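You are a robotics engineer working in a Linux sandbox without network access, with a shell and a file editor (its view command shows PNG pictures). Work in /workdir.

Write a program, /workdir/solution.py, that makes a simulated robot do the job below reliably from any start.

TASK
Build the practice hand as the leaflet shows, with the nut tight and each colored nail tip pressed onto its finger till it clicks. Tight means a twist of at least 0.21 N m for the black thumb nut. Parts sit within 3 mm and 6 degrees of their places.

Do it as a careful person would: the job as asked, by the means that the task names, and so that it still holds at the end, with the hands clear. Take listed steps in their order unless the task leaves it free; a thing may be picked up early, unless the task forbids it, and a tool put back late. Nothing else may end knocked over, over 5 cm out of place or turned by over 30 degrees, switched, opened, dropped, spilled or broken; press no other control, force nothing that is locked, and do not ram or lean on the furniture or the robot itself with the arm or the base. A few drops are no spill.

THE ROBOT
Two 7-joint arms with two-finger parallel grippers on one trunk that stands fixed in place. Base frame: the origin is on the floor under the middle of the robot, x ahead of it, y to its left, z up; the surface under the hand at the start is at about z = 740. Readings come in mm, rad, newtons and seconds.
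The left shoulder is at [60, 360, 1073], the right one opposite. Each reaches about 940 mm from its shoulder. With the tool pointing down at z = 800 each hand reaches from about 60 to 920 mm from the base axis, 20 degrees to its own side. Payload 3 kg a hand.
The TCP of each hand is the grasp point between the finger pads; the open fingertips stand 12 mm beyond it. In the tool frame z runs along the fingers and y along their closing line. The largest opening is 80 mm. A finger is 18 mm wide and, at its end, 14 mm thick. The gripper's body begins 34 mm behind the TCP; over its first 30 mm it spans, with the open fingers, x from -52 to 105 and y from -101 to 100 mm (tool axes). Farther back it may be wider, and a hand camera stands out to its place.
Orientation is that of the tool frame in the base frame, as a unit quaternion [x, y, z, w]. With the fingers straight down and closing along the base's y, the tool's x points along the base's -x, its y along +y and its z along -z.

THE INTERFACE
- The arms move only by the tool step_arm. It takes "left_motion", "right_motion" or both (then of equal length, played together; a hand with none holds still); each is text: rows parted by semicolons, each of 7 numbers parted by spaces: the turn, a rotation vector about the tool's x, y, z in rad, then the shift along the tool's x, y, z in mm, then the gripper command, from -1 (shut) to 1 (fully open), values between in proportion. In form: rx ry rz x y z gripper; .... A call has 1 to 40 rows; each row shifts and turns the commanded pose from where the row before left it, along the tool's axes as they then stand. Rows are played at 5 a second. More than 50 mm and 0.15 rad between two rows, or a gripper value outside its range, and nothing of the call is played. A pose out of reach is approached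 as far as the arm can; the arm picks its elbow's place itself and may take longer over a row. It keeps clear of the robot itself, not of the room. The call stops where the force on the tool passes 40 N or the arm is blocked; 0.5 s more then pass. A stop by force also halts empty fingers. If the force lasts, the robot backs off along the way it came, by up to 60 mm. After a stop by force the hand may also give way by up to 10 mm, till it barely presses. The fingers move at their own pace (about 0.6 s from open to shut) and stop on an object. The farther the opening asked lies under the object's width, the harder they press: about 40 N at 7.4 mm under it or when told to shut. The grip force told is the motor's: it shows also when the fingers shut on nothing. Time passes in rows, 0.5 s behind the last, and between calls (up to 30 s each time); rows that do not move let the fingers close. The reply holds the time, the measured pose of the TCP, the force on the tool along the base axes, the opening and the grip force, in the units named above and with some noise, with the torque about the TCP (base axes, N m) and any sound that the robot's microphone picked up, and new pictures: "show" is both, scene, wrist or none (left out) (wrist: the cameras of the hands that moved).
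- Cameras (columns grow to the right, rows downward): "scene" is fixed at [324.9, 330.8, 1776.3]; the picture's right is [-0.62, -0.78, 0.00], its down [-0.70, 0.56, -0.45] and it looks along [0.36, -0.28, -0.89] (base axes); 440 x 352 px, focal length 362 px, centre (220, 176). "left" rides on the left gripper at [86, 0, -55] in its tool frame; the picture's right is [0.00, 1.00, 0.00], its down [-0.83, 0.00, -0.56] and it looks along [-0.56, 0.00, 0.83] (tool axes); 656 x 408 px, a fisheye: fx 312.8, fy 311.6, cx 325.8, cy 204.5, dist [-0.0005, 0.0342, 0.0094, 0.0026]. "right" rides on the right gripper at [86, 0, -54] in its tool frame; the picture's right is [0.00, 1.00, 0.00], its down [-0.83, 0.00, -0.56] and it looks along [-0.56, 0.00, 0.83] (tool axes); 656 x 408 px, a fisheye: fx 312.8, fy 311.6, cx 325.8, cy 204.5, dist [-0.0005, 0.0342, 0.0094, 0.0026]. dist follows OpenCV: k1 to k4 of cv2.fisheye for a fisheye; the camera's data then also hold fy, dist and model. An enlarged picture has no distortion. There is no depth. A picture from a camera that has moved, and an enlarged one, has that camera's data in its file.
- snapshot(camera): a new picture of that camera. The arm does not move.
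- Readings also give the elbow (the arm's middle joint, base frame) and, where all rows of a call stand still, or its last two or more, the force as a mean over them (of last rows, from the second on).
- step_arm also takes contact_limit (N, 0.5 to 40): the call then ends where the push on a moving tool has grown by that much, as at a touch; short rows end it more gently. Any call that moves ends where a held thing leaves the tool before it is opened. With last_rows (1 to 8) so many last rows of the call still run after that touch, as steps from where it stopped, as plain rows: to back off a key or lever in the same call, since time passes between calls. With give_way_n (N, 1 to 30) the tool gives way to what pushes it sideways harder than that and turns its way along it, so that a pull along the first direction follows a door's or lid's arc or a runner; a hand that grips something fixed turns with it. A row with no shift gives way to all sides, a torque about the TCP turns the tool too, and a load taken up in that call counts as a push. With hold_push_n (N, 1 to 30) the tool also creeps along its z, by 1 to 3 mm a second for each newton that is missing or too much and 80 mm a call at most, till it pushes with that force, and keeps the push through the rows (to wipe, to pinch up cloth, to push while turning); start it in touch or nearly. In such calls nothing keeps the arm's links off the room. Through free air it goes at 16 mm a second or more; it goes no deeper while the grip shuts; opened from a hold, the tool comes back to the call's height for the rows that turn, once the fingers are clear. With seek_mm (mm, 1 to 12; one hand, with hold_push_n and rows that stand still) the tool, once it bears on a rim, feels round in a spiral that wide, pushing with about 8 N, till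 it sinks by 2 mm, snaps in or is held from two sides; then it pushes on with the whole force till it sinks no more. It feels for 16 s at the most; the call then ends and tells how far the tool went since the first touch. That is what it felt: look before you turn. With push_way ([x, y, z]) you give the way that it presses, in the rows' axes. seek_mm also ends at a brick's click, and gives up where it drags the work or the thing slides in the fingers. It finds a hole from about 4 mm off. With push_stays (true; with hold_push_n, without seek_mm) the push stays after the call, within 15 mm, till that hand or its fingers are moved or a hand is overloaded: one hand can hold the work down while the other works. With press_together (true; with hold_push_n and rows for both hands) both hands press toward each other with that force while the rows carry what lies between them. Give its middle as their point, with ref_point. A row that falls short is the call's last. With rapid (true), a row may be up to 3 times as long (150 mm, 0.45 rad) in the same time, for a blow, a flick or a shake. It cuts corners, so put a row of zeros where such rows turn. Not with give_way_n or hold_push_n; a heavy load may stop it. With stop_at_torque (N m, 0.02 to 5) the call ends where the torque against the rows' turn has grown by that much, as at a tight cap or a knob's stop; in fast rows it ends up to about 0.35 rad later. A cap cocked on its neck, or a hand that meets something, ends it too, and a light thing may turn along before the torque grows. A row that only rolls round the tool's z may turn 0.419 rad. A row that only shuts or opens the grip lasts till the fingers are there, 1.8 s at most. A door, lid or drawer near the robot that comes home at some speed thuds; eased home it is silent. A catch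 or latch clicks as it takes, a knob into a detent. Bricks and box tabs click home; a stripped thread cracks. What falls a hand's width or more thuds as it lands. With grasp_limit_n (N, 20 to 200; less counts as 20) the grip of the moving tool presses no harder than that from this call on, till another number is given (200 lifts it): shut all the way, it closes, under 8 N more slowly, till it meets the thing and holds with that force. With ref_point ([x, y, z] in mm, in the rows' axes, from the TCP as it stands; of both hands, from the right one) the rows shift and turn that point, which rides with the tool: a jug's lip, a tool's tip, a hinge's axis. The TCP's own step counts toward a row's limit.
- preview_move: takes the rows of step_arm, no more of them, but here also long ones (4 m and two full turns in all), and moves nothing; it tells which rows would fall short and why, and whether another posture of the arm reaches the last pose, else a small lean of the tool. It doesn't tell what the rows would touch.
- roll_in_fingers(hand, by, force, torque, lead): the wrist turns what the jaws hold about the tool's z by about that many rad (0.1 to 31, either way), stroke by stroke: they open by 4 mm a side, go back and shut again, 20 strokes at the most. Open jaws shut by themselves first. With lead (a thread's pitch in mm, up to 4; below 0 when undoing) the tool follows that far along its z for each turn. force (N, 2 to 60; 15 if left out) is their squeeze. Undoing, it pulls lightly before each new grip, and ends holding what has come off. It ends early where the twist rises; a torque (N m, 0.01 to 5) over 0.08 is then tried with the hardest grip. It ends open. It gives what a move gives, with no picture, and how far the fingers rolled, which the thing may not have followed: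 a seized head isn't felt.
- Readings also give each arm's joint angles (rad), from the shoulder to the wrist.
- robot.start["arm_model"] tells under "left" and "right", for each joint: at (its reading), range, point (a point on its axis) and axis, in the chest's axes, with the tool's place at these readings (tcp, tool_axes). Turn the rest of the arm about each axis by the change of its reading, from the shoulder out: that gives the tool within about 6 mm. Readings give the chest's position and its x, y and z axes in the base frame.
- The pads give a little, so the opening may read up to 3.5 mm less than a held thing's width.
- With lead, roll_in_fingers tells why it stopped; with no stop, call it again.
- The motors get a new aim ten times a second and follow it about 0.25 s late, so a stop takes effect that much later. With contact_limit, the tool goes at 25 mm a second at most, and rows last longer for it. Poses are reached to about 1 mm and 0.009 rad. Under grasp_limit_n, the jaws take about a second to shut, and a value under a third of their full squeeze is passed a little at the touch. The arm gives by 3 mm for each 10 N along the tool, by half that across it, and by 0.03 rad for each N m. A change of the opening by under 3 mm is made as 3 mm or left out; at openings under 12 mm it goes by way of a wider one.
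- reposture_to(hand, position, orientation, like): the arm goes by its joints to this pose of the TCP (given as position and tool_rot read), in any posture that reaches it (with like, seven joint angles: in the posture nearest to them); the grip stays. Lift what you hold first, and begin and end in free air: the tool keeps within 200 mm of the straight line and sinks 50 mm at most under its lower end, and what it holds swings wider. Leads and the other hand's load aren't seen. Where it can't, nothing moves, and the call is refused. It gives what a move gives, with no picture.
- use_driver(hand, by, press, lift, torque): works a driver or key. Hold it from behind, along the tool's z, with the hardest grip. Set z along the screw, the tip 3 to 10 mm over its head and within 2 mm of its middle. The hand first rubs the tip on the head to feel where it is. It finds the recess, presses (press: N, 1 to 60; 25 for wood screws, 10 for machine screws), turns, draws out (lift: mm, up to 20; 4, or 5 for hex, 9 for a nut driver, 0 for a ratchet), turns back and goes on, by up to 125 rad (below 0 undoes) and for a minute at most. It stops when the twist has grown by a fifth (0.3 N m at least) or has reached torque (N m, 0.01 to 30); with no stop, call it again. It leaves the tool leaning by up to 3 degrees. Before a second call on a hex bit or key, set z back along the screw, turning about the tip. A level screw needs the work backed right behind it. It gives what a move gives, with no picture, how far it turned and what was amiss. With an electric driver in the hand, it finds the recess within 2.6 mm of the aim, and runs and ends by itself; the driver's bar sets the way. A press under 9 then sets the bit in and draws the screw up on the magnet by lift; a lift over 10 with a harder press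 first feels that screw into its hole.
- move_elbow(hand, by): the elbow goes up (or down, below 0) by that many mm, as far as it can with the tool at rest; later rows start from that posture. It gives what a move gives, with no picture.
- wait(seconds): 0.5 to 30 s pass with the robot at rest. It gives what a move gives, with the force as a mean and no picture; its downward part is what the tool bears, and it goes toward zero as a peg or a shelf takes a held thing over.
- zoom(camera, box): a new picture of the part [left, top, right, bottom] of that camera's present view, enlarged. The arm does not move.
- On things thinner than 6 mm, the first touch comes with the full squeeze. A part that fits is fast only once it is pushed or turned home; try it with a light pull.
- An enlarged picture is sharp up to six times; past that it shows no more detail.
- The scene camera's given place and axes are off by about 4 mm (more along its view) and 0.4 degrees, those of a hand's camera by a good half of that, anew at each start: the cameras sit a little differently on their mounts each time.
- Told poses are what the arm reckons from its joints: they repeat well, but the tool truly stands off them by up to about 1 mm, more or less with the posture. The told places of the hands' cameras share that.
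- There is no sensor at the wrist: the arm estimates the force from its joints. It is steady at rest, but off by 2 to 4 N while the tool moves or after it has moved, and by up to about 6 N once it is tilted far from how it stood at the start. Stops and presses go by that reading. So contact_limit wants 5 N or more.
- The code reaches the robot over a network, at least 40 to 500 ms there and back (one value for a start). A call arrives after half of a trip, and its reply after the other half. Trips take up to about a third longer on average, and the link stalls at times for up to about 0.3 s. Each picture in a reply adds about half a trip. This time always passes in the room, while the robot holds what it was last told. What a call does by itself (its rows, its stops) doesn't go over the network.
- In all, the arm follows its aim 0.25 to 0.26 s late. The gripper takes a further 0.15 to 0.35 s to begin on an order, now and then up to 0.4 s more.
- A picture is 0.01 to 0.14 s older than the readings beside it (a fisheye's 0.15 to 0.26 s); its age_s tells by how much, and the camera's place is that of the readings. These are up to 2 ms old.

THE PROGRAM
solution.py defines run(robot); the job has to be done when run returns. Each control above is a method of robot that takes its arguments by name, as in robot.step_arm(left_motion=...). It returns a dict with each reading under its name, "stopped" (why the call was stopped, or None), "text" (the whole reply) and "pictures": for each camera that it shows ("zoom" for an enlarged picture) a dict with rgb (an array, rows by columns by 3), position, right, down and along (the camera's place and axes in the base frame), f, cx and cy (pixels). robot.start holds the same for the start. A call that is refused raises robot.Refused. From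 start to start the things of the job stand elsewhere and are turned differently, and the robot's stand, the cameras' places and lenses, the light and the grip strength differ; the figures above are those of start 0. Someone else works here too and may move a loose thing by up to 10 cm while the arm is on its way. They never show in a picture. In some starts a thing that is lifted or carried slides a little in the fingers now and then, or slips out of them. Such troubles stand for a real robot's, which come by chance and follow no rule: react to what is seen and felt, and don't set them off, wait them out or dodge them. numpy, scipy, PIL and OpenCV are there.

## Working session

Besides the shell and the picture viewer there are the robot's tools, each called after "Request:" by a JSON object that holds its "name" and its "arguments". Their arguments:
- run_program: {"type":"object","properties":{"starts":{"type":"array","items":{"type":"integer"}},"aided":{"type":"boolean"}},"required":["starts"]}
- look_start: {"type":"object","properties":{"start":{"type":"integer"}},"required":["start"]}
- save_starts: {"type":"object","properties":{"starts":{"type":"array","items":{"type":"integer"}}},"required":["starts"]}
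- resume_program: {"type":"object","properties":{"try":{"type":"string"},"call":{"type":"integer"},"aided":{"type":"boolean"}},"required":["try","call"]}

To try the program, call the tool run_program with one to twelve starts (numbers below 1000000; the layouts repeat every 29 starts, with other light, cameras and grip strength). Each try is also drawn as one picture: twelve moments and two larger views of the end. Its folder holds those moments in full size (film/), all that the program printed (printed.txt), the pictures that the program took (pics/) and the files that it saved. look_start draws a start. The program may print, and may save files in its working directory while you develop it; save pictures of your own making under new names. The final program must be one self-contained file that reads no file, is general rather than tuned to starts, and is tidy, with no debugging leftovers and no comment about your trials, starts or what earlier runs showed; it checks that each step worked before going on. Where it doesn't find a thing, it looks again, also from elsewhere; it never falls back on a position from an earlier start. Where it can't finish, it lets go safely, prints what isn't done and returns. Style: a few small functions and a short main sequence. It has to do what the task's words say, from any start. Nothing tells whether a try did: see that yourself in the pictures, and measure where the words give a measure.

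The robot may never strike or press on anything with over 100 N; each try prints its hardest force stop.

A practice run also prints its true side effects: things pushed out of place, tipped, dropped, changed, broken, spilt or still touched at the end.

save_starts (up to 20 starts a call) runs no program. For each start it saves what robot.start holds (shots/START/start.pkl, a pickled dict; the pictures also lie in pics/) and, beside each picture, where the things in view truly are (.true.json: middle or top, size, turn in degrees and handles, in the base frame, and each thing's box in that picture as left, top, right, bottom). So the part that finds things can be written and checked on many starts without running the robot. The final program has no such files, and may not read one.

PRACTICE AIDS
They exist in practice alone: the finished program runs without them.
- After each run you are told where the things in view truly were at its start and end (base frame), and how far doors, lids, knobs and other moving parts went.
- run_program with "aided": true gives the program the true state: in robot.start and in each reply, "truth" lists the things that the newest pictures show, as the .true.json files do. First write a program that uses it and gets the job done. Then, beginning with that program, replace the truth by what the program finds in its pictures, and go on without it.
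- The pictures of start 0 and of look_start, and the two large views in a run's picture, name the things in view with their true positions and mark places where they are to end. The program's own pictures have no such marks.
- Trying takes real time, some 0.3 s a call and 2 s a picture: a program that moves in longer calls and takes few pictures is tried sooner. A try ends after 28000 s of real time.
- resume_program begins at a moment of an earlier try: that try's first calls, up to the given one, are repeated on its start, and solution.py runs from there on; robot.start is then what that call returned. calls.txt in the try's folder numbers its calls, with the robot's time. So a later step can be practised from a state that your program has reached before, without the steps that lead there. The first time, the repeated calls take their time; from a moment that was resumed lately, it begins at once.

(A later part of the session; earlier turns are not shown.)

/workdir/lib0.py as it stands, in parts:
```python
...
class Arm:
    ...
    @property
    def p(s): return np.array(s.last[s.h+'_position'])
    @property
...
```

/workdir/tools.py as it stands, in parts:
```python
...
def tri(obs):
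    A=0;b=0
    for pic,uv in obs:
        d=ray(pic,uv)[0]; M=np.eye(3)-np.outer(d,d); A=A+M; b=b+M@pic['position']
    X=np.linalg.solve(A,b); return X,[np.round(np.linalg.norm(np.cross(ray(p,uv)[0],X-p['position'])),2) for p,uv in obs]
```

View /workdir/v/m.png

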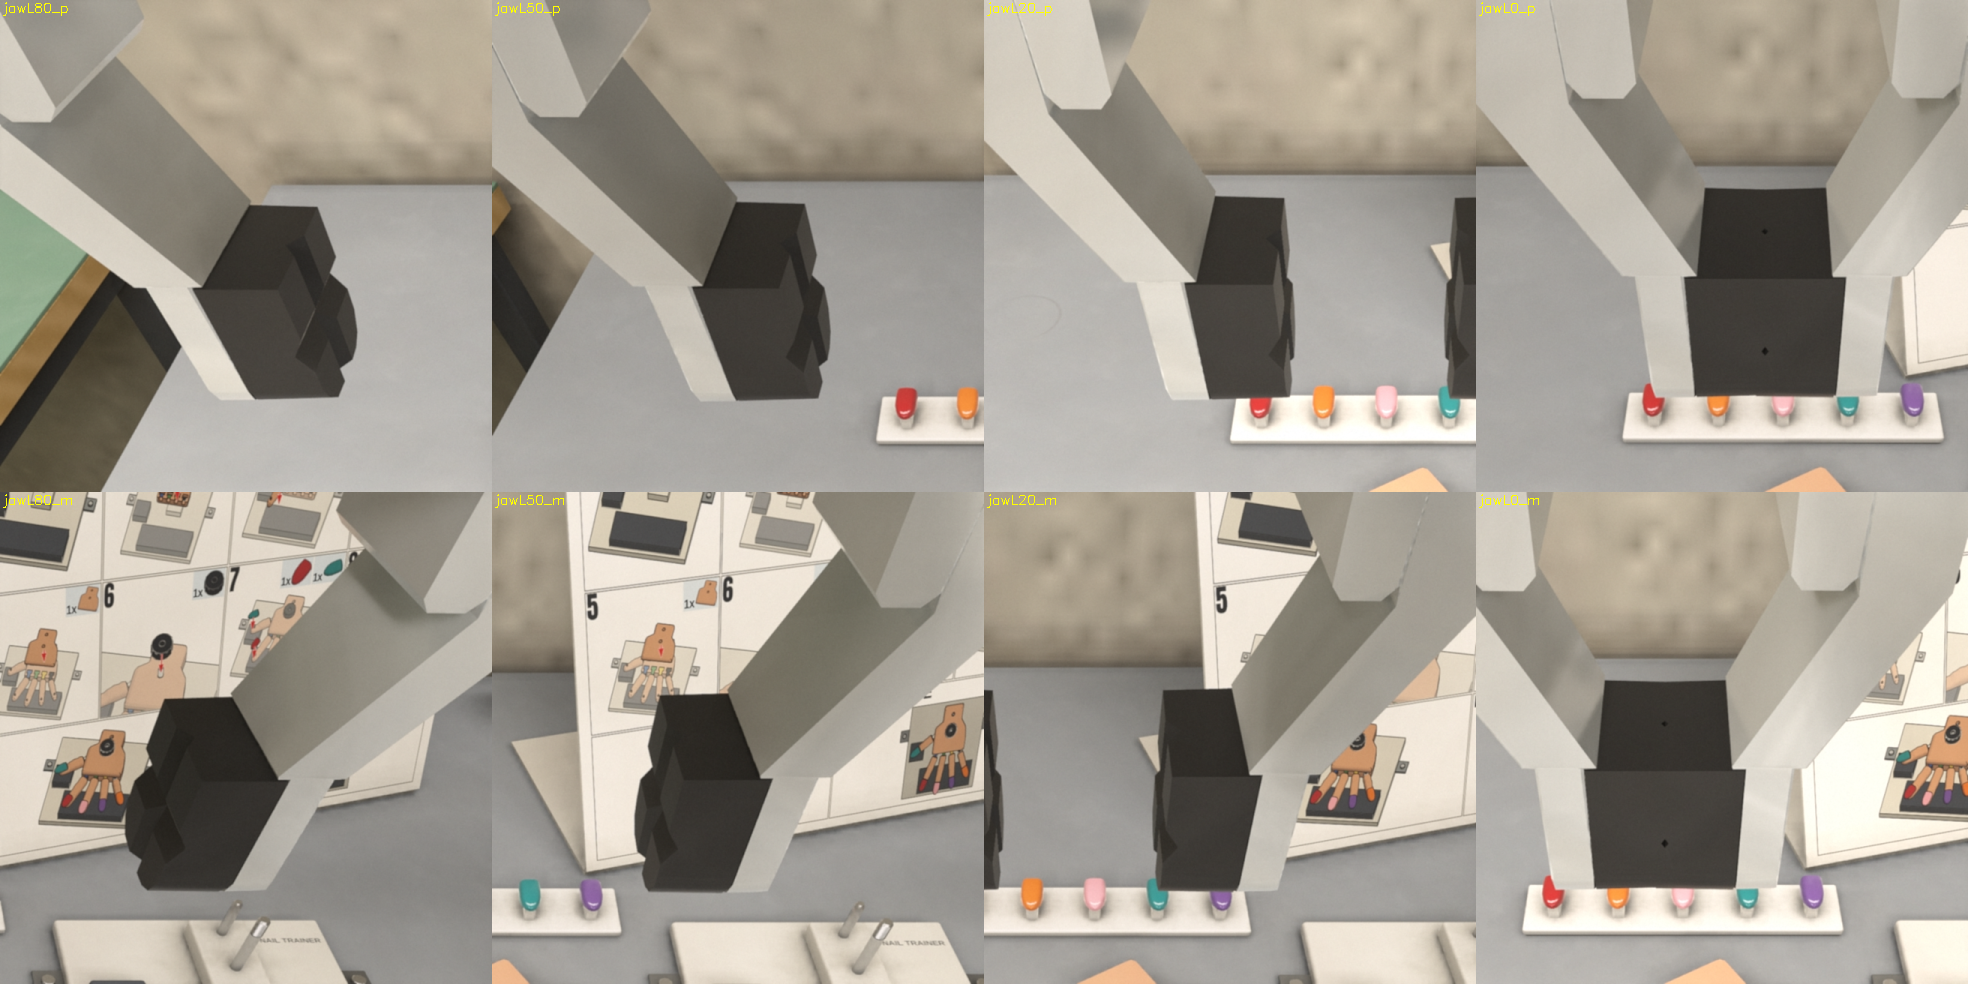

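```bash
cd /workdir; cat > devfit.py <<'E'
import numpy as np, cv2, pickle, glob
from scipy.spatial.transform import Rotation as Rot
from scipy.spatial import ConvexHull
from scipy.optimize import least_squares
from scipy.ndimage import map_coordinates
def load(f):
    p=pickle.load(open(f,'rb')); p['name']=f.split('/')[-1][:-4]
    p['img']=cv2.GaussianBlur(np.asarray(p['rgb']).astype(np.float32),(0,0),1.0); p['A']=np.array([p['right'],p['down'],p['along']])
    u,_,v=np.linalg.svd(p['A']); p['A']=u@v
    return p
def campose(p,c,e=None):
    # c: rotvec(deg) + shift in camera axes ; e: per view error (deg, mm) in camera axes
    c=c if e is None else c+e
    A=Rot.from_rotvec(np.radians(c[:3])).as_matrix().T@p['A']; return A,p['position']+c[3:]@p['A']
def proj(p,cam,P):
    d=(P-cam[1])@cam[0].T; return d[:,:2]/d[:,2:]*p['f']+[p['cx']-.5,p['cy']-.5]
def place(V,q):
    R=Rot.from_euler('z',q[3],degrees=True)
    if len(q)>4: R=R*Rot.from_rotvec(np.radians([q[4],q[5],0]))
    return R.apply(V)+q[:3]
def hidden(P,eye,solid,eps=0.3):
    E=ConvexHull(solid).equations; d=eye-P; d/=np.linalg.norm(d,axis=1)[:,None]
    a=P@E[:,:3].T+E[:,3]+eps; b=d@E[:,:3].T
    with np.errstate(all='ignore'): t=-a/b
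    lo=np.where(b<0,t,0).max(1); hi=np.where(b>0,t,1e9).min(1); return np.maximum(lo,0)<hi
def flat(parts): return np.vstack([v for _,v in parts])
def samples(parts,W,p,cam,step=7):
    # kinds: 'line' open polyline, 'loop' closed, 'solid' convex silhouette + occluder, 'block' occluder only; suffix z: no samples at lowest level
    uv=proj(p,cam,W); k=0; S=[]; occ=[]
    for kind,v in parts:
        idx=np.arange(k,k+len(v)); k+=len(v)
        if kind.startswith(('solid','block')): occ.append(W[idx])
        if kind=='block': continue
        if kind.startswith(('solid','hull')): idx=idx[cv2.convexHull(uv[idx].astype(np.float32),returnPoints=False).ravel()]
        if kind!='line': idx=np.r_[idx,idx[0]]
        L=np.linalg.norm(np.diff(uv[idx],axis=0),axis=1); s=np.r_[0,np.cumsum(L)]
        at=np.arange(step/2,s[-1],step); j=np.searchsorted(s,at)-1; t=(at-s[j])/L[j]
        ok=np.ones(len(j),bool)
        if kind in('line','loop'): ok=(L[j]<12)|((t*L[j]>3)&((1-t)*L[j]>3))
        if kind.endswith('z'): ok&=np.maximum(W[idx[j],2],W[idx[j+1],2])>W[idx,2].min()+0.8
        S.append(np.c_[idx[j],idx[j+1],t][ok])
    S=np.vstack(S); i=S[:,0].astype(int); j=S[:,1].astype(int); t=S[:,2:]
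    P=W[i]*(1-t)+W[j]*t; q=proj(p,cam,P); H,Wd=p['img'].shape[:2]
    ok=(q[:,0]>8)&(q[:,0]<Wd-8)&(q[:,1]>8)&(q[:,1]<H-8)
    for o in occ: ok&=~hidden(P,cam[1],o)
    T=uv[j]-uv[i]; T/=np.linalg.norm(T,axis=1)[:,None]
    return i[ok],j[ok],t[ok],q[ok],T[ok]
def measure(p,q,T,w,thr=1.2):
    N=np.c_[-T[:,1],T[:,0]]; s=np.arange(-w-1,w+2); G=q[:,None,None]+N[:,None,None]*s[None,:,None,None]+T[:,None,None]*np.array([-2,0,2])[None,None,:,None]
    G=G.astype(np.float32).reshape(len(q),-1,2)
    v=np.stack([map_coordinates(p['img'][...,c],[G[...,1],G[...,0]],order=1,mode='nearest') for c in range(3)],-1).reshape(len(q),len(s),3,3).mean(2)
    g=np.linalg.norm(v[:,2:]-v[:,:-2],axis=2)/2; s=s[1:-1]
    pk=(g[:,1:-1]>=g[:,2:])&(g[:,1:-1]>=g[:,:-2]); sc=np.sqrt(g[:,1:-1])*pk*np.exp(-.5*(s[1:-1]/w)**2)
    k=sc.argmax(1)+1; r=np.arange(len(q)); a,b,c=g[r,k-1],g[r,k],g[r,k+1]
    off=s[k]+np.clip(.5*(a-c)/(a-2*b+c-1e-9),-.5,.5); ok=(sc.max(1)>0)&(b>thr)
    return N,q+N*off[:,None],ok
def fit(jobs,dims,free,poses,cal,widths=(20,12,6,4,3),viewsig=(0.05,0.3),calsig=(0.3,2.5),posesig=None,verbose=True):
    # jobs: list of (pic, modelfn, posekey, calkey)
    pk=list(poses); ck=list(cal); nv=len(jobs)
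    x0=np.r_[[dims[k] for k in free],np.concatenate([poses[k] for k in pk]),np.concatenate([cal[k] for k in ck]),np.zeros(6*nv)]
    def un(x):
        d=dict(dims,**dict(zip(free,x))); k=len(free); P={}
        for n in pk: P[n]=x[k:k+len(poses[n])]; k+=len(poses[n])
        C={n:x[k+6*i:k+6*i+6] for i,n in enumerate(ck)}; k+=6*len(ck); return d,P,C,x[k:].reshape(nv,6)
    x=x0.copy()
    for w in widths:
        d,P,C,E=un(x); M=[]
        for (p,fn,a,b),e in zip(jobs,E):
            parts=fn(d); cam=campose(p,C[b],e); i,j,t,q,T=samples(parts,place(flat(parts),P[a]),p,cam); N,m,ok=measure(p,q,T,w); M.append((i[ok],j[ok],t[ok],N[ok],m[ok],q))
        def res(x):
            d,P,C,E=un(x); out=[]; Wc={}
            for (p,fn,a,b),e,(i,j,t,N,m,_) in zip(jobs,E,M):
                if (fn,a) not in Wc: Wc[fn,a]=place(flat(fn(d)),P[a])
                W=Wc[fn,a]; out.append(((proj(p,campose(p,C[b],e),W[i]*(1-t)+W[j]*t)-m)*N).sum(1))
            pr=[(E/np.repeat(viewsig,3)).ravel()*3]+[C[b]/np.repeat(calsig,3) for b in ck]+[(x[:len(free)]-x0[:len(free)])*.05]
            if posesig: pr+=[(P[k]-poses[k])/posesig[k] for k in posesig]
            return np.concatenate(out),np.concatenate(pr)
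        for it in range(3):
            r,pr=res(x); f0=np.r_[r,pr]; J=np.zeros((len(f0),len(x))); ng=len(x)-6*nv
            for k in range(ng): y=x.copy(); y[k]+=1e-4; J[:,k]=(np.concatenate(res(y))-f0)/1e-4
            ends=np.r_[0,np.cumsum([len(m[0]) for m in M])]
            for k in range(6):
                y=x.copy(); y[ng+k::6]+=1e-4; dj=(np.concatenate(res(y))-f0)/1e-4
                for v in range(nv): J[ends[v]:ends[v+1],ng+6*v+k]=dj[ends[v]:ends[v+1]]; J[len(r)+6*v+k,ng+6*v+k]=dj[len(r)+6*v+k]
            wt=np.r_[1/(1+(r/max(w/5,.6))**2),np.ones(len(pr))]
            x=x-np.linalg.solve(J.T@(J*wt[:,None])+1e-6*np.eye(len(x)),J.T@(f0*wt))
    r,_=res(x); d,P,C,E=un(x)
    if verbose:
        np.set_printoptions(precision=2,suppress=True,linewidth=200)
        print('n',len(r),'med',np.median(abs(r)).round(2),'inl',(abs(r)<1).mean().round(2)); print({k:round(float(d[k]),2) for k in free}); print(P); print(C); print('view err rms',E.std(0))
    vis=[]
    for (p,fn,a,b),e,m in zip(jobs,E,M):
        im=np.ascontiguousarray(p['rgb'][:,:,::-1]); parts=fn(d); q=samples(parts,place(flat(parts),P[a]),p,campose(p,C[b],e),4)[3]
        for u in q: cv2.circle(im,(int(u[0]*16),int(u[1]*16)),10,(0,255,0),-1,cv2.LINE_AA,4)
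        vis.append(cv2.resize(im[::-1,::-1],(656,656)))
    return d,P,C,E,vis
def show(vis,cols=3,f='v/m.png',s=1):
    vis=list(vis)+[vis[0]*0]*(-len(vis)%cols); M=np.vstack([np.hstack(vis[i:i+cols]) for i in range(0,len(vis),cols)]); cv2.imwrite(f,cv2.resize(M,None,fx=s,fy=s,interpolation=cv2.INTER_AREA))
def ring(x,y,z,r,n=32): a=np.arange(n)*2*np.pi/n; return np.c_[x+r*np.cos(a),y+r*np.sin(a),np.full(n,z)]
def atz(xy,z): return np.c_[np.array(xy,float),np.full(len(xy),z)]
def box(x0,x1,y0,y1,z0,z1): return np.array([[x,y,z] for x in(x0,x1) for y in(y0,y1) for z in(z0,z1)],float)
def rbox(x0,x1,y0,y1,z0,z1,r):
    a=np.radians(np.arange(0,91,22.5)); o=np.array([[np.cos(e)*np.cos(t),np.cos(e)*np.sin(t),np.sin(e)] for e in a for t in a])
    return np.vstack([np.array([x,y,z])+r*(o-1)*[sx,sy,sz] for x,sx in((x0,-1),(x1,1)) for y,sy in((y0,-1),(y1,1)) for z,sz in((z0,-1),(z1,1))])
E
cat > fit_palm.py <<'E'
from devfit import *
def slot(d,c):
    return np.array([(d['front'],c+d['nw']),(d['h0'],c+d['nw']),(d['h0'],c+d['hw']),(d['h1'],c+d['hw']),(d['h1'],c-d['hw']),(d['h0'],c-d['hw']),(d['h0'],c-d['nw']),(d['front'],c-d['nw'])])
def palm(d):
    z=0; P=[('loop',ring(0,0,z,d['r0'])),('loop',ring(d['pin'],0,z,d['r1']))]
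    t=slot(d,0); t=np.c_[t[:,1]+d['tx'],-t[:,0]+d['ty']]
    front=np.vstack([[(d['front'],40)]]+[slot(d,d[k]) for k in('s0','s1','s2','s3')]+[[(d['front'],-40)]])
    P+=[('line',atz(front,z)),('line',atz(np.vstack([[(9,d['L'])],t,[(-43,d['L'])]]),z))]
    P+=[('line',atz(l,z)) for l in ([(25,d['wl']),(50,d['wl'])],[(25,d['wr']),(50,d['wr'])],[(d['back'],-20),(d['back'],20)],[(-43,d['Rr']),(-21,d['Rr'])],[(d['a0'],40),(d['a1'],27)],[(-19,d['b0']),(1,d['b1'])],[(6,d['c0']),(18,d['c1'])])]
    return P
D=dict(front=-46,nw=4.4,hw=7.4,h0=-37.4,h1=-27.6,r0=4.4,r1=4,pin=34,tx=-6,ty=-3,s0=31.5,s1=10.5,s2=-10.5,s3=-31.5,L=43,Rr=-43,wl=25,wr=-25,back=54,a0=13,a1=21,b0=-42.8,b1=-39.5,c0=-37.5,c1=-28)
def nut(d): return [('loop',ring(0,0,0,d['nr'])),('loop',ring(0,0,0,d['nh']))]
def cover(d): return [('loop',ring(0,0,0,d['cr0'])),('loop',ring(d['cpin'],0,0,d['cr1']))]
D.update(nr=15,nh=4.1,cr0=4.4,cr1=4,cpin=34)
if __name__=='__main__':
    g=lambda n:sorted(glob.glob('runs/005_start0/%s_*.pkl'%n)+glob.glob('runs/004_start0/%s_*.pkl'%n))
    jobs=[(load(f),palm,'palm','L') for f in g('palm')]
    pos={'palm':np.array([651-3,340-2,758,32.])}
    d,P,C,E,vis=fit(jobs,D,[],pos,{'L':np.zeros(6)},widths=(30,20,12,6,4))
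    jobs+=[(load(f),nut,'nut','L') for f in g('nut')]+[(load(f),cover,'cover','L') for f in g('cover')]
    P.update(nut=np.array([627,461,756,0.]),cover=np.array([454+2.1,380-3.4,753,122.]))
    d,P,C,E,vis=fit(jobs,D,[k for k in D if k!='pin'],P,C,widths=(16,12,6,4,3))
    print(E)
    show([vis[i] for i in (0,3,5,10,16,17)])
    pickle.dump(C,open('calL.pkl','wb'))
E
time python fit_palm.py
```

```text
n 3531 med 0.16 inl 0.98
{}
{'palm': array([647.34, 338.49, 755.42,  31.62])}
{'L': array([ 0.11,  0.15, -0.02, -0.53, -0.51,  4.12])}
view err rms [0.01 0.   0.01 0.05 0.14 0.23]
n 4447 med 0.1 inl 0.98
{'front': -46.19, 'nw': 4.45, 'hw': 7.45, 'h0': -37.55, 'h1': -27.66, 'r0': 4.36, 'r1': 3.96, 'tx': -6.05, 'ty': -3.04, 's0': 31.55, 's1': 10.51, 's2': -10.54, 's3': -31.58, 'L': 43.13, 'Rr': -43.16, 'wl': 25.12, 'wr': -25.13, 'back': 54.13, 'a0': 12.92, 'a1': 20.92, 'b0': -42.99, 'b1': -39.66, 'c0': -37.61, 'c1': -28.28, 'nr': 15.09, 'nh': 4.35, 'cr0': 4.36, 'cr1': 3.96, 'cpin': 34.07}
{'palm': array([647.39, 338.52, 756.35,  31.52]), 'nut': array([626.58, 461.84, 754.3 ,   1.36]), 'cover': array([455.97, 377.14, 750.92, 122.06])}
{'L': array([ 0.12,  0.1 ,  0.06, -0.35,  0.08,  2.83])}
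view err rms [0.01 0.   0.01 0.07 0.16 0.13]
[[-0.    0.    0.02  0.09 -0.07 -0.28]
 [ 0.01 -0.   -0.02 -0.15 -0.14 -0.13]
 [ 0.06 -0.01  0.01 -0.06 -0.61  0.42]
 [-0.01  0.   -0.    0.02  0.08 -0.01]
 [ 0.    0.   -0.   -0.   -0.09 -0.19]
 [-0.01  0.01 -0.01  0.09  0.06 -0.11]
 [-0.    0.   -0.    0.04  0.09  0.1 ]
 [ 0.   -0.    0.   -0.02  0.01  0.1 ]
 [-0.   -0.01  0.   -0.05  0.16  0.08]
 [-0.01 -0.01  0.   -0.09  0.12  0.04]
 [ 0.    0.01  0.    0.11 -0.11 -0.09]
 [-0.01 -0.    0.   -0.04  0.12  0.09]
 [ 0.    0.   -0.    0.   -0.07 -0.06]
 [-0.01 -0.   -0.   -0.03  0.18  0.07]
 [ 0.    0.01  0.    0.09 -0.    0.04]
 [-0.01  0.    0.    0.06  0.07 -0.05]
 [ 0.01  0.   -0.    0.05 -0.09 -0.01]
 [-0.02 -0.    0.   -0.03  0.2   0.01]
 [-0.01  0.   -0.    0.05  0.11 -0.  ]
 [ 0.   -0.   -0.   -0.05 -0.01 -0.  ]
 [ 0.01 -0.   -0.   -0.02 -0.07  0.  ]
 [-0.01 -0.01  0.   -0.06  0.07  0.  ]]
real	0m2.381s
user	0m3.803s
sys	0m0.174s
```

View /workdir/v/m.png

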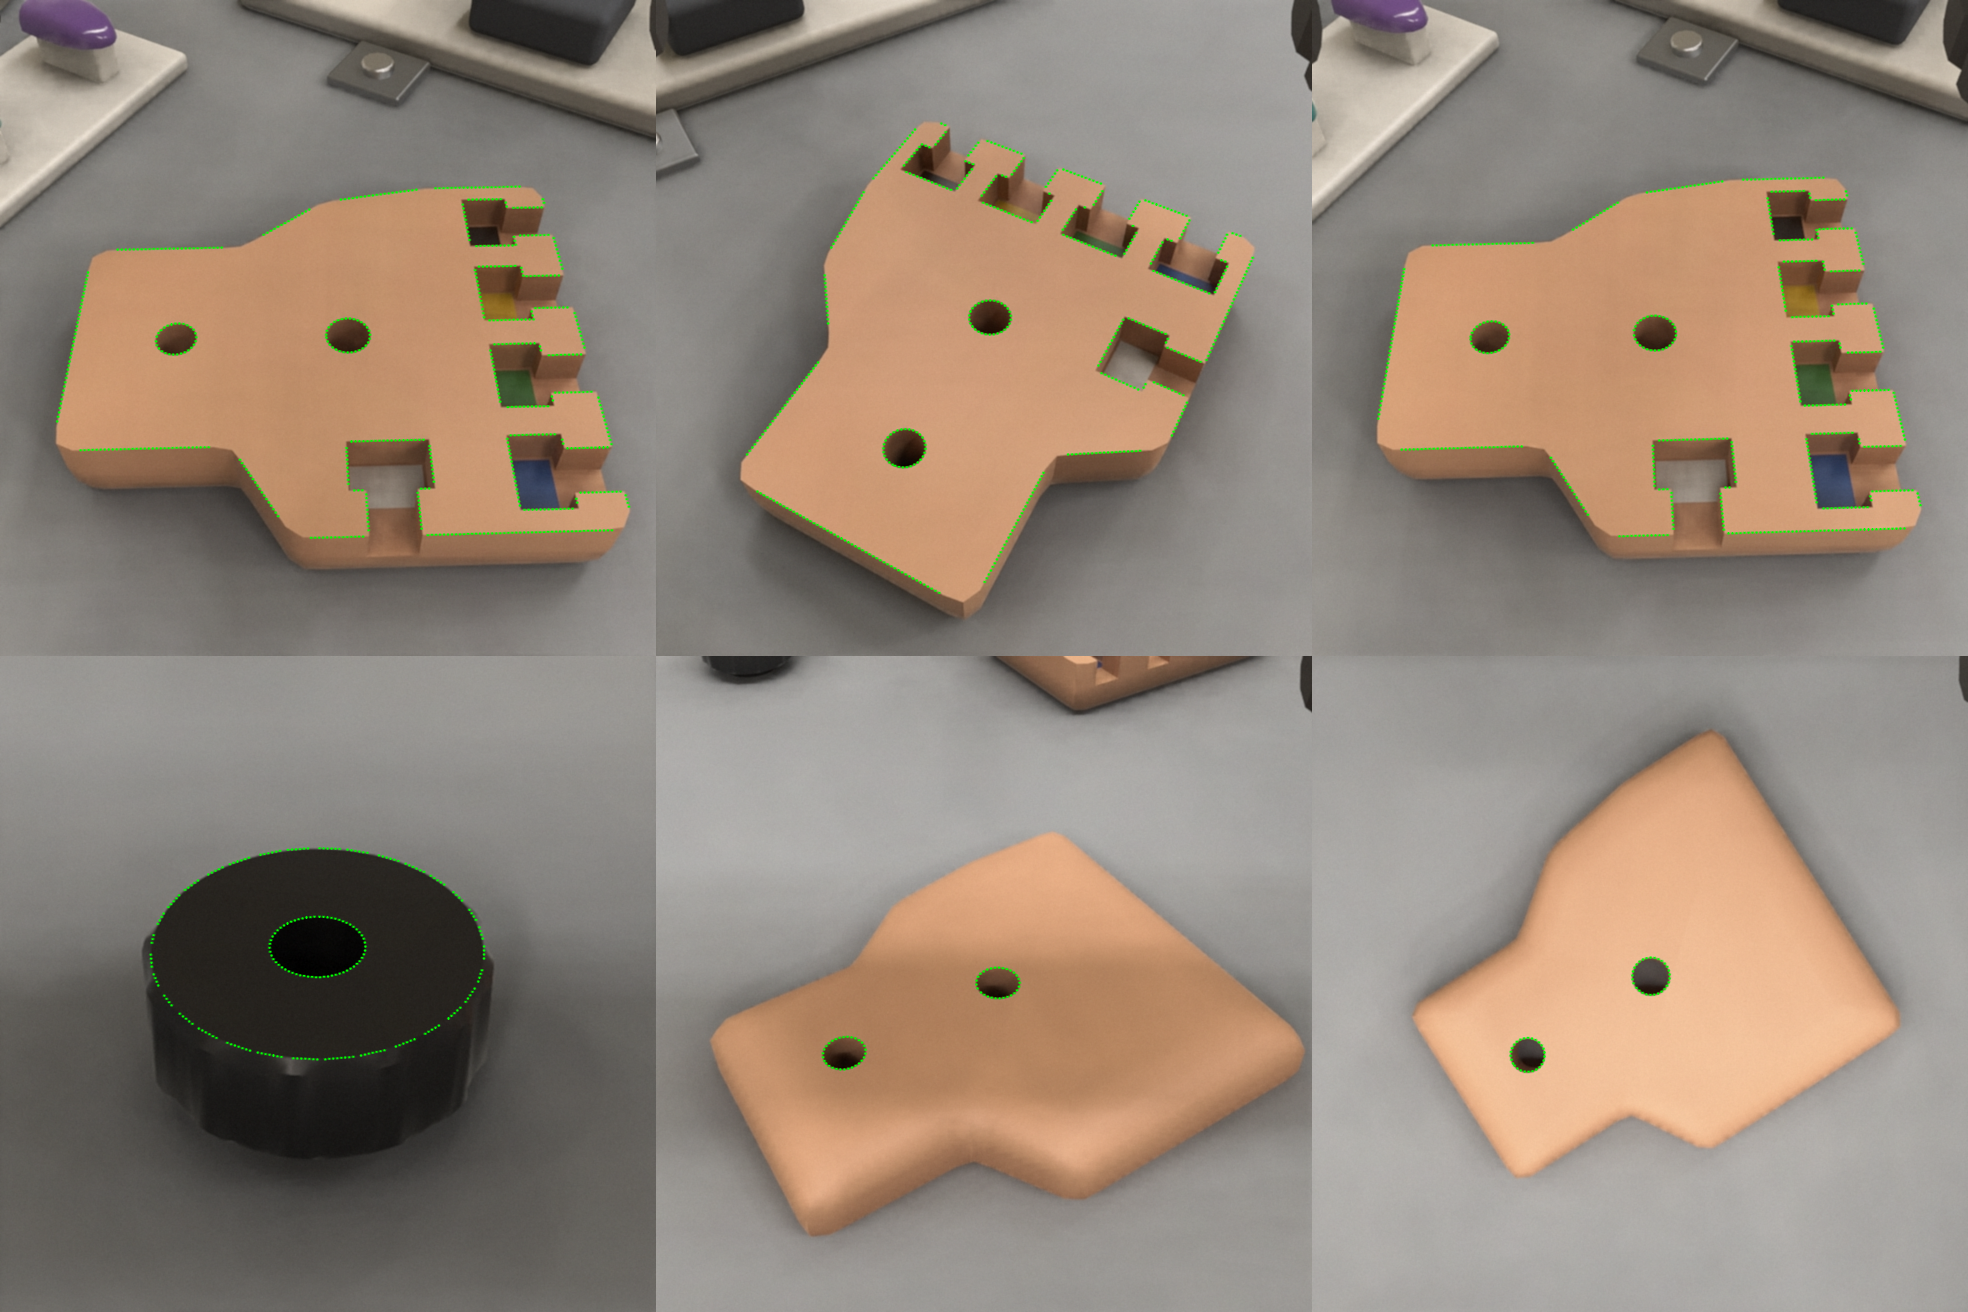

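```bash
cd /workdir; cat > fit_stand.py <<'E'
from devfit import *
import fit_palm as fp
def cyl(x,r,z0,z1,rt,ch): return np.vstack([ring(x,0,z0,r),ring(x,0,z1-ch,r),ring(x,0,z1,rt)])
def stand(d):
    return [('solid',cyl(0,d['sr'],0,d['sh'],d['st'],d['sc'])),('solid',cyl(34,d['pr'],0,d['ph'],d['pt'],d['pc'])),
      ('solidz',rbox(d['ax0'],d['ax1'],d['ay0'],d['ay1'],d['pz']-3,d['az'],d['ar'])),('solidz',rbox(d['bx0'],d['bx1'],d['by0'],d['by1'],d['pz']-3,d['az'],d['ar'])),
      ('solidz',rbox(d['x0'],d['x1'],d['y0'],d['y1'],-21,d['pz'],d['r'])),('block',box(-26,46,-20,20,-10,0))]
D=dict(sr=4,sh=44,st=2,sc=3,pr=3.5,ph=28,pt=2,pc=3,ax0=-130,ax1=-72,ay0=-70,ay1=70,az=5,ar=3,bx0=-54,bx1=-14,by0=60,by1=102,pz=-10,x0=-132,x1=61,y0=-83,y1=110,r=2)
def jaws(w):
    def f(d):
        P=[]
        for s in (1,-1):
            y=w/2
            P+=[('line',np.array([[d['jx'],s*(y+2.5),d['jt']],[d['jx'],s*(y+d['jo']),d['jt']],[d['jx2'],s*(y+d['jo2']),12.2],[d['jx2'],s*(y+1.5),12.2]])),
                ('line',np.array([[-d['jx'],s*(y+2.5),d['jt']],[-d['jx'],s*(y+d['jo']),d['jt']],[d['jx'],s*(y+d['jo']),d['jt']]]))]
        return P
    return f
D.update(jx=8.8,jx2=8.7,jt=-5.8,jo=8.6,jo2=7.8)
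if __name__=='__main__':
    g=lambda n:sorted(glob.glob('runs/005_start0/%s_*.pkl'%n)+glob.glob('runs/004_start0/%s_*.pkl'%n))
    jj=[];P={}
    for f in g('jawL*'):
        p=load(f); R=Rot.from_quat(p['rot']); p['A']=R.inv().apply(p['A']); p['position']=R.inv().apply(p['position']-p['tcp']); print(p['width'],p['position'].round(2)); jj.append((p,jaws(p['width']),'tool','L'))
    P={'tool':np.zeros(4)}; C=pickle.load(open('calL.pkl','rb')); ps={'tool':np.full(4,1e-3)}
    jobs=jj+[(load(f),fp.palm,'palm','L') for f in g('palm')]; P['palm']=np.array([647.39,338.52,756.35,31.5]); DD=dict(fp.D,**D); DD.update(nw=4.45,hw=7.45,h0=-37.5,h1=-27.55)
    d,P,C,E,vis=fit(jobs,DD,['jx','jx2','jt','jo','jo2'],P,C,widths=(25,16,12,6,4,3),posesig=ps)
    print(E[:8]); v=[vis[0],vis[3],vis[7]]
    jobs+=[(load(f),stand,'standL','L') for f in g('standL')+g('standLw')]+[(load(f),stand,'standR','R') for f in g('standR')+g('standRw')+g('stand')]
    P['standL']=np.array([690,113,758,0.]);P['standR']=np.array([690,113,758,0.]); C['R']=np.zeros(6)
    d,P,C,E,vis=fit(jobs,d,[k for k in D if k[0]!='j'],P,C,widths=(25,20,16,12,6,4,3),posesig=ps)
    show(v+[vis[18],vis[21],vis[25]]); pickle.dump((d,P,C),open('stand.pkl','wb'))
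E
time python fit_stand.py
```

```text
0.0 [ 86.1   0.4 -54.3]
0.0 [ 86.1   0.4 -54.3]
19.9 [ 86.1   0.4 -54.3]
19.9 [ 86.1   0.4 -54.3]
50.1 [ 86.1   0.4 -54.3]
50.1 [ 86.1   0.4 -54.3]
80.1 [ 86.1   0.4 -54.3]
80.1 [ 86.1   0.4 -54.3]
n 4028 med 0.16 inl 0.97
{'jx': 8.92, 'jx2': 10.69, 'jt': -1.45, 'jo': 8.33, 'jo2': 8.18}
{'tool': array([ 0.,  0., -0., -0.]), 'palm': array([647.28, 338.45, 754.2 ,  31.72])}
{'L': array([ 0.09,  0.26, -0.07, -0.99, -1.22,  5.16])}
view err rms [0.01 0.01 0.01 0.14 0.11 0.17]
[[ 0.   -0.    0.   -0.09 -0.03  0.01]
 [ 0.   -0.    0.   -0.07 -0.02 -0.02]
 [ 0.   -0.    0.   -0.1  -0.02 -0.01]
 [ 0.   -0.01  0.   -0.14 -0.02  0.01]
 [-0.   -0.    0.   -0.01  0.    0.  ]
 [ 0.   -0.01  0.   -0.2  -0.01  0.06]
 [-0.    0.01 -0.    0.16  0.03  0.06]
 [ 0.   -0.02  0.01 -0.36  0.04  0.17]]
n 10177 med 0.17 inl 0.91
{'sr': 3.82, 'sh': 43.65, 'st': 3.93, 'sc': 3.0, 'pr': 3.5, 'ph': 28.3, 'pt': 2.1, 'pc': 2.52, 'ax0': -127.91, 'ax1': -68.97, 'ay0': -72.18, 'ay1': 72.1, 'az': 4.85, 'ar': 4.88, 'bx0': -54.08, 'bx1': -13.63, 'by0': 65.82, 'by1': 104.23, 'pz': -10.98, 'x0': -132.53, 'x1': 61.95, 'y0': -83.85, 'y1': 111.79, 'r': 4.04}
{'tool': array([ 0.,  0., -0., -0.]), 'palm': array([647.29, 338.46, 754.2 ,  31.81]), 'standL': array([690.55, 110.89, 757.87,   0.17]), 'standR': array([690.94, 109.98, 757.88,  -0.32])}
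{'L': array([ 0.09,  0.29, -0.16, -1.04, -1.22,  5.15]), 'R': array([-0.1 , -0.22,  0.16, -2.22, -1.31, -0.6 ])}
view err rms [0.01 0.01 0.01 0.14 0.13 0.15]
real	0m8.230s
user	0m13.960s
sys	0m0.288s
```

View /workdir/v/m.png

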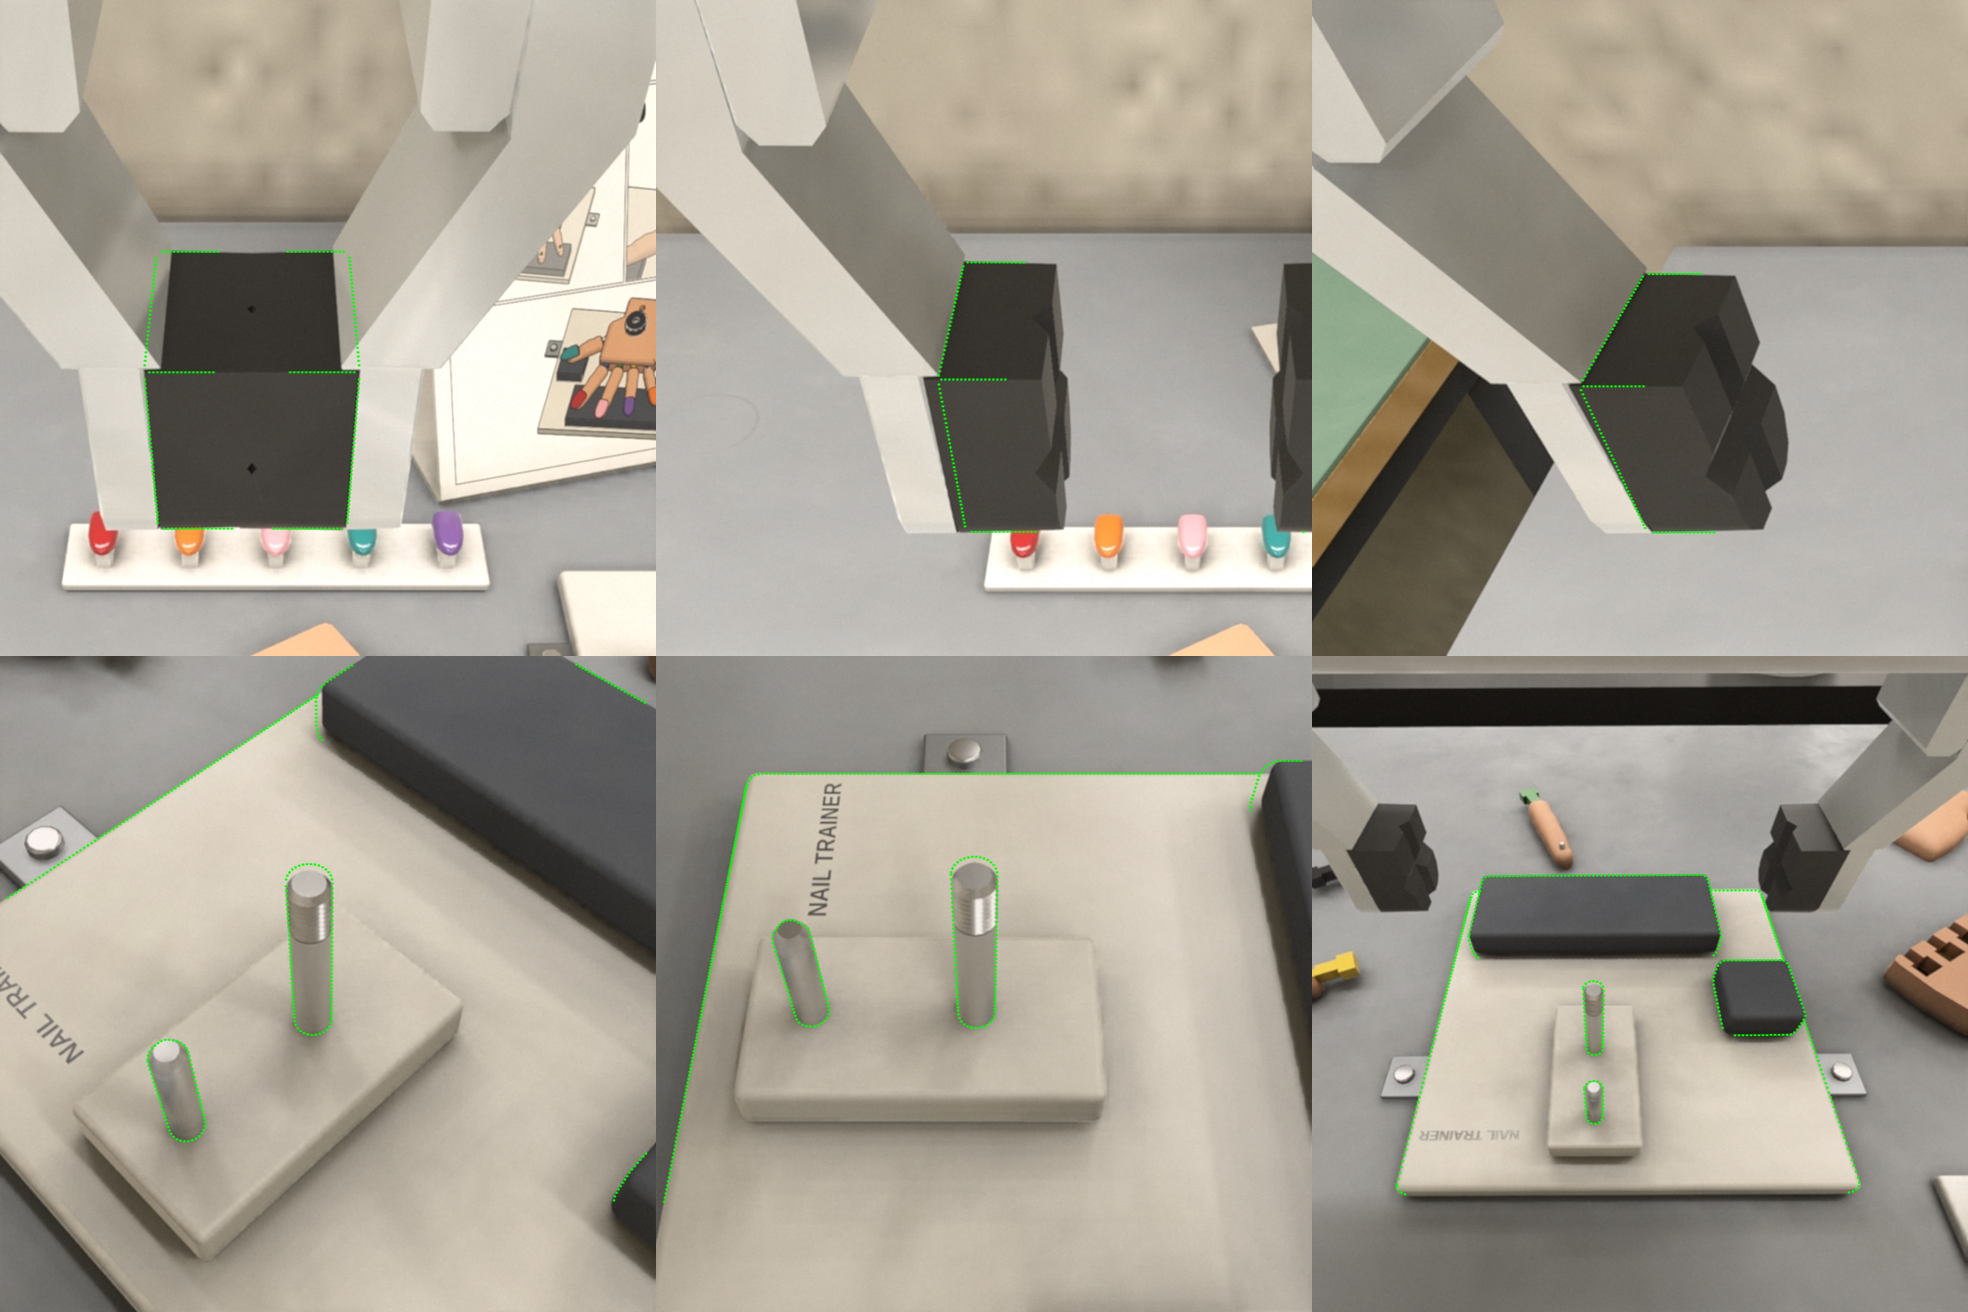

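```bash
cd /workdir; python - <<'E'
from tools import *
names=['jawL80_p','jawL50_p','jawL20_p','jawL0_p','jawL80_m','jawL50_m','jawL20_m','jawL0_m']
ps=[]
for k,n in enumerate(names):
    p=load('runs/005_start0/%s.pkl'%n); R=Rot.from_quat(p['rot'])
    for a in('right','down','along'): p[a]=R.inv().apply(p[a])
    p['position']=R.inv().apply(p['position']-p['tcp'])-np.array([0,p['width']/2*(1 if k<4 else -1),0]); ps.append(p)
print(ps[0]['along'],ps[0]['right'])
def o(k,u,v): return ps[k],(656-(u-492*(k%4))/.75,656-(v-492*(k//4))/.75)
C=dict(front_top_out=[(193,288),(694,287),(1185,283),(1685,278),(289,780),(772,779),(1262,776),(1745,770)],
 front_bot_out=[(256,398),(736,399),(1210,398),(1695,394),(231,888),(734,891),(1239,889),(1736,886)],
 back_top_out=[(250,206),(736,203),(1215,197),(1705,188),(232,697),(729,694),(1233,689),(1725,681)],
 front_bot_in=[(338,397),(818,398),(1288,397),(1765,395),(148,889),(648,891),(1159,890),(1665,887)],
 back_top_in=[(317,207),(804,204),(1284,198),(1765,190),(165,699),(659,696),(1164,690),(1665,683)],
 white_bot=[(220,398),(700,400),(1172,398),(1652,393),(266,889),(768,892),(1278,890),(1776,886)],
 white_top=[(146,288),(645,286),(1137,282),(1636,277),(331,779),(817,778),(1309,775),(1792,769)])
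for n,c in C.items():
    for s in (0,4):
        X,e=tri([o(s+k,*c[s+k]) for k in range(4)]); print(n,s,X.round(2),np.array(e))
E
```

```text
[-5.626e-01 -4.000e-04  8.267e-01] [-2.e-04  1.e+00  4.e-04]
front_top_out 0 [12.43  9.07 -7.78] [0.17 0.01 0.57 0.41]
front_top_out 4 [13.02 -7.74 -8.14] [0.22 0.08 0.55 0.42]
front_bot_out 0 [11.65  9.29  7.59] [0.27 0.17 0.52 0.44]
front_bot_out 4 [13.16 -7.89  6.23] [0.37 0.34 0.48 0.45]
back_top_out 0 [-4.02  7.81 -8.11] [0.26 0.14 0.56 0.45]
back_top_out 4 [-3.56 -6.49 -8.42] [0.29 0.14 0.64 0.5 ]
front_bot_in 0 [ 7.5   0.82 10.96] [0.03 0.09 0.19 0.14]
front_bot_in 4 [9.11 0.65 9.71] [0.08 0.15 0.14 0.06]
back_top_in 0 [-6.65  0.72 -6.62] [0.02 0.01 0.05 0.04]
back_top_in 4 [-6.28  0.61 -6.82] [0.05 0.14 0.19 0.09]
white_bot 0 [10.74 14.3   8.35] [0.15 0.14 0.36 0.35]
white_bot 4 [ 12.51 -12.59   6.88] [0.25 0.18 0.59 0.47]
white_top 0 [12.78 13.91 -8.08] [0.23 0.09 0.53 0.41]
white_top 4 [ 12.6  -12.56  -8.  ] [0.29 0.13 0.64 0.49]
```

```bash
cd /workdir; cat > fit_jaw.py <<'E'
from devfit import *
import fit_palm as fp
def jaws(w):
    def f(d):
        P=[]
        for s in (1,-1):
            y=w/2
            P+=[('line',np.array([[d['jx'],s*(y+d['jo']),d['jt']],[d['jx2'],s*(y+d['jo2']),d['jb']],[d['jx2'],s*(y+1.5),d['jb']]])),
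                ('line',np.array([[-d['jx'],s*(y+1),d['jt']],[-d['jx'],s*(y+d['jo3']),d['jt']],[d['jx'],s*(y+d['jo4']),d['jt']]])),
                ('line',np.array([[d['jx'],s*(y+1.5),d['jt']],[d['jx'],s*(y+7),d['jt']]]))]
        return P
    return f
D=dict(jx=8.8,jx2=8.7,jt=-5.8,jo=9.5,jo2=9,jo3=8,jo4=8.5,jb=12.2)
g=lambda n:sorted(glob.glob('runs/005_start0/%s_*.pkl'%n)+glob.glob('runs/004_start0/%s_*.pkl'%n))
def jawjobs():
    jj=[]
    for f in g('jawL?0'):
        p=load(f); R=Rot.from_quat(p['rot']); p['A']=R.inv().apply(p['A']); p['position']=R.inv().apply(p['position']-p['tcp']); jj.append((p,jaws(p['width']),'tool','L'))
    return jj
if __name__=='__main__':
    P={'tool':np.zeros(4)}; C=pickle.load(open('calL.pkl','rb')); ps={'tool':np.full(4,1e-3)}
    jobs=jawjobs()+[(load(f),fp.palm,'palm','L') for f in g('palm')]; P['palm']=np.array([647.39,338.52,756.35,31.5]); DD=dict(fp.D,**D); DD.update(nw=4.45,hw=7.45,h0=-37.5,h1=-27.55)
    d,P,C,E,vis=fit(jobs,DD,[k for k in D if k!='jb'],P,C,widths=(25,16,12,6,4,3),posesig=ps)
    print(E[:6]); show(vis[:6:2])
    pickle.dump(C,open('calL2.pkl','wb'))
E
python fit_jaw.py
```

```text
n 3956 med 0.16 inl 0.96
{'jx': 8.87, 'jx2': 8.42, 'jt': -3.31, 'jo': 9.58, 'jo2': 9.77, 'jo3': 8.45, 'jo4': 8.47}
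{'tool': array([ 0.,  0.,  0., -0.]), 'palm': array([647.34, 338.46, 755.93,  31.71])}
{'L': array([ 0.14,  0.25, -0.07, -0.92, -0.11,  3.66])}
view err rms [0.01 0.01 0.01 0.12 0.14 0.15]
[[-0.   -0.01  0.   -0.19  0.04 -0.03]
 [-0.   -0.   -0.   -0.07  0.04 -0.02]
 [-0.   -0.01  0.   -0.15  0.05 -0.06]
 [ 0.   -0.01  0.   -0.1   0.01  0.01]
 [-0.   -0.   -0.   -0.03  0.03 -0.02]
 [ 0.   -0.01  0.01 -0.2   0.02  0.09]]
```

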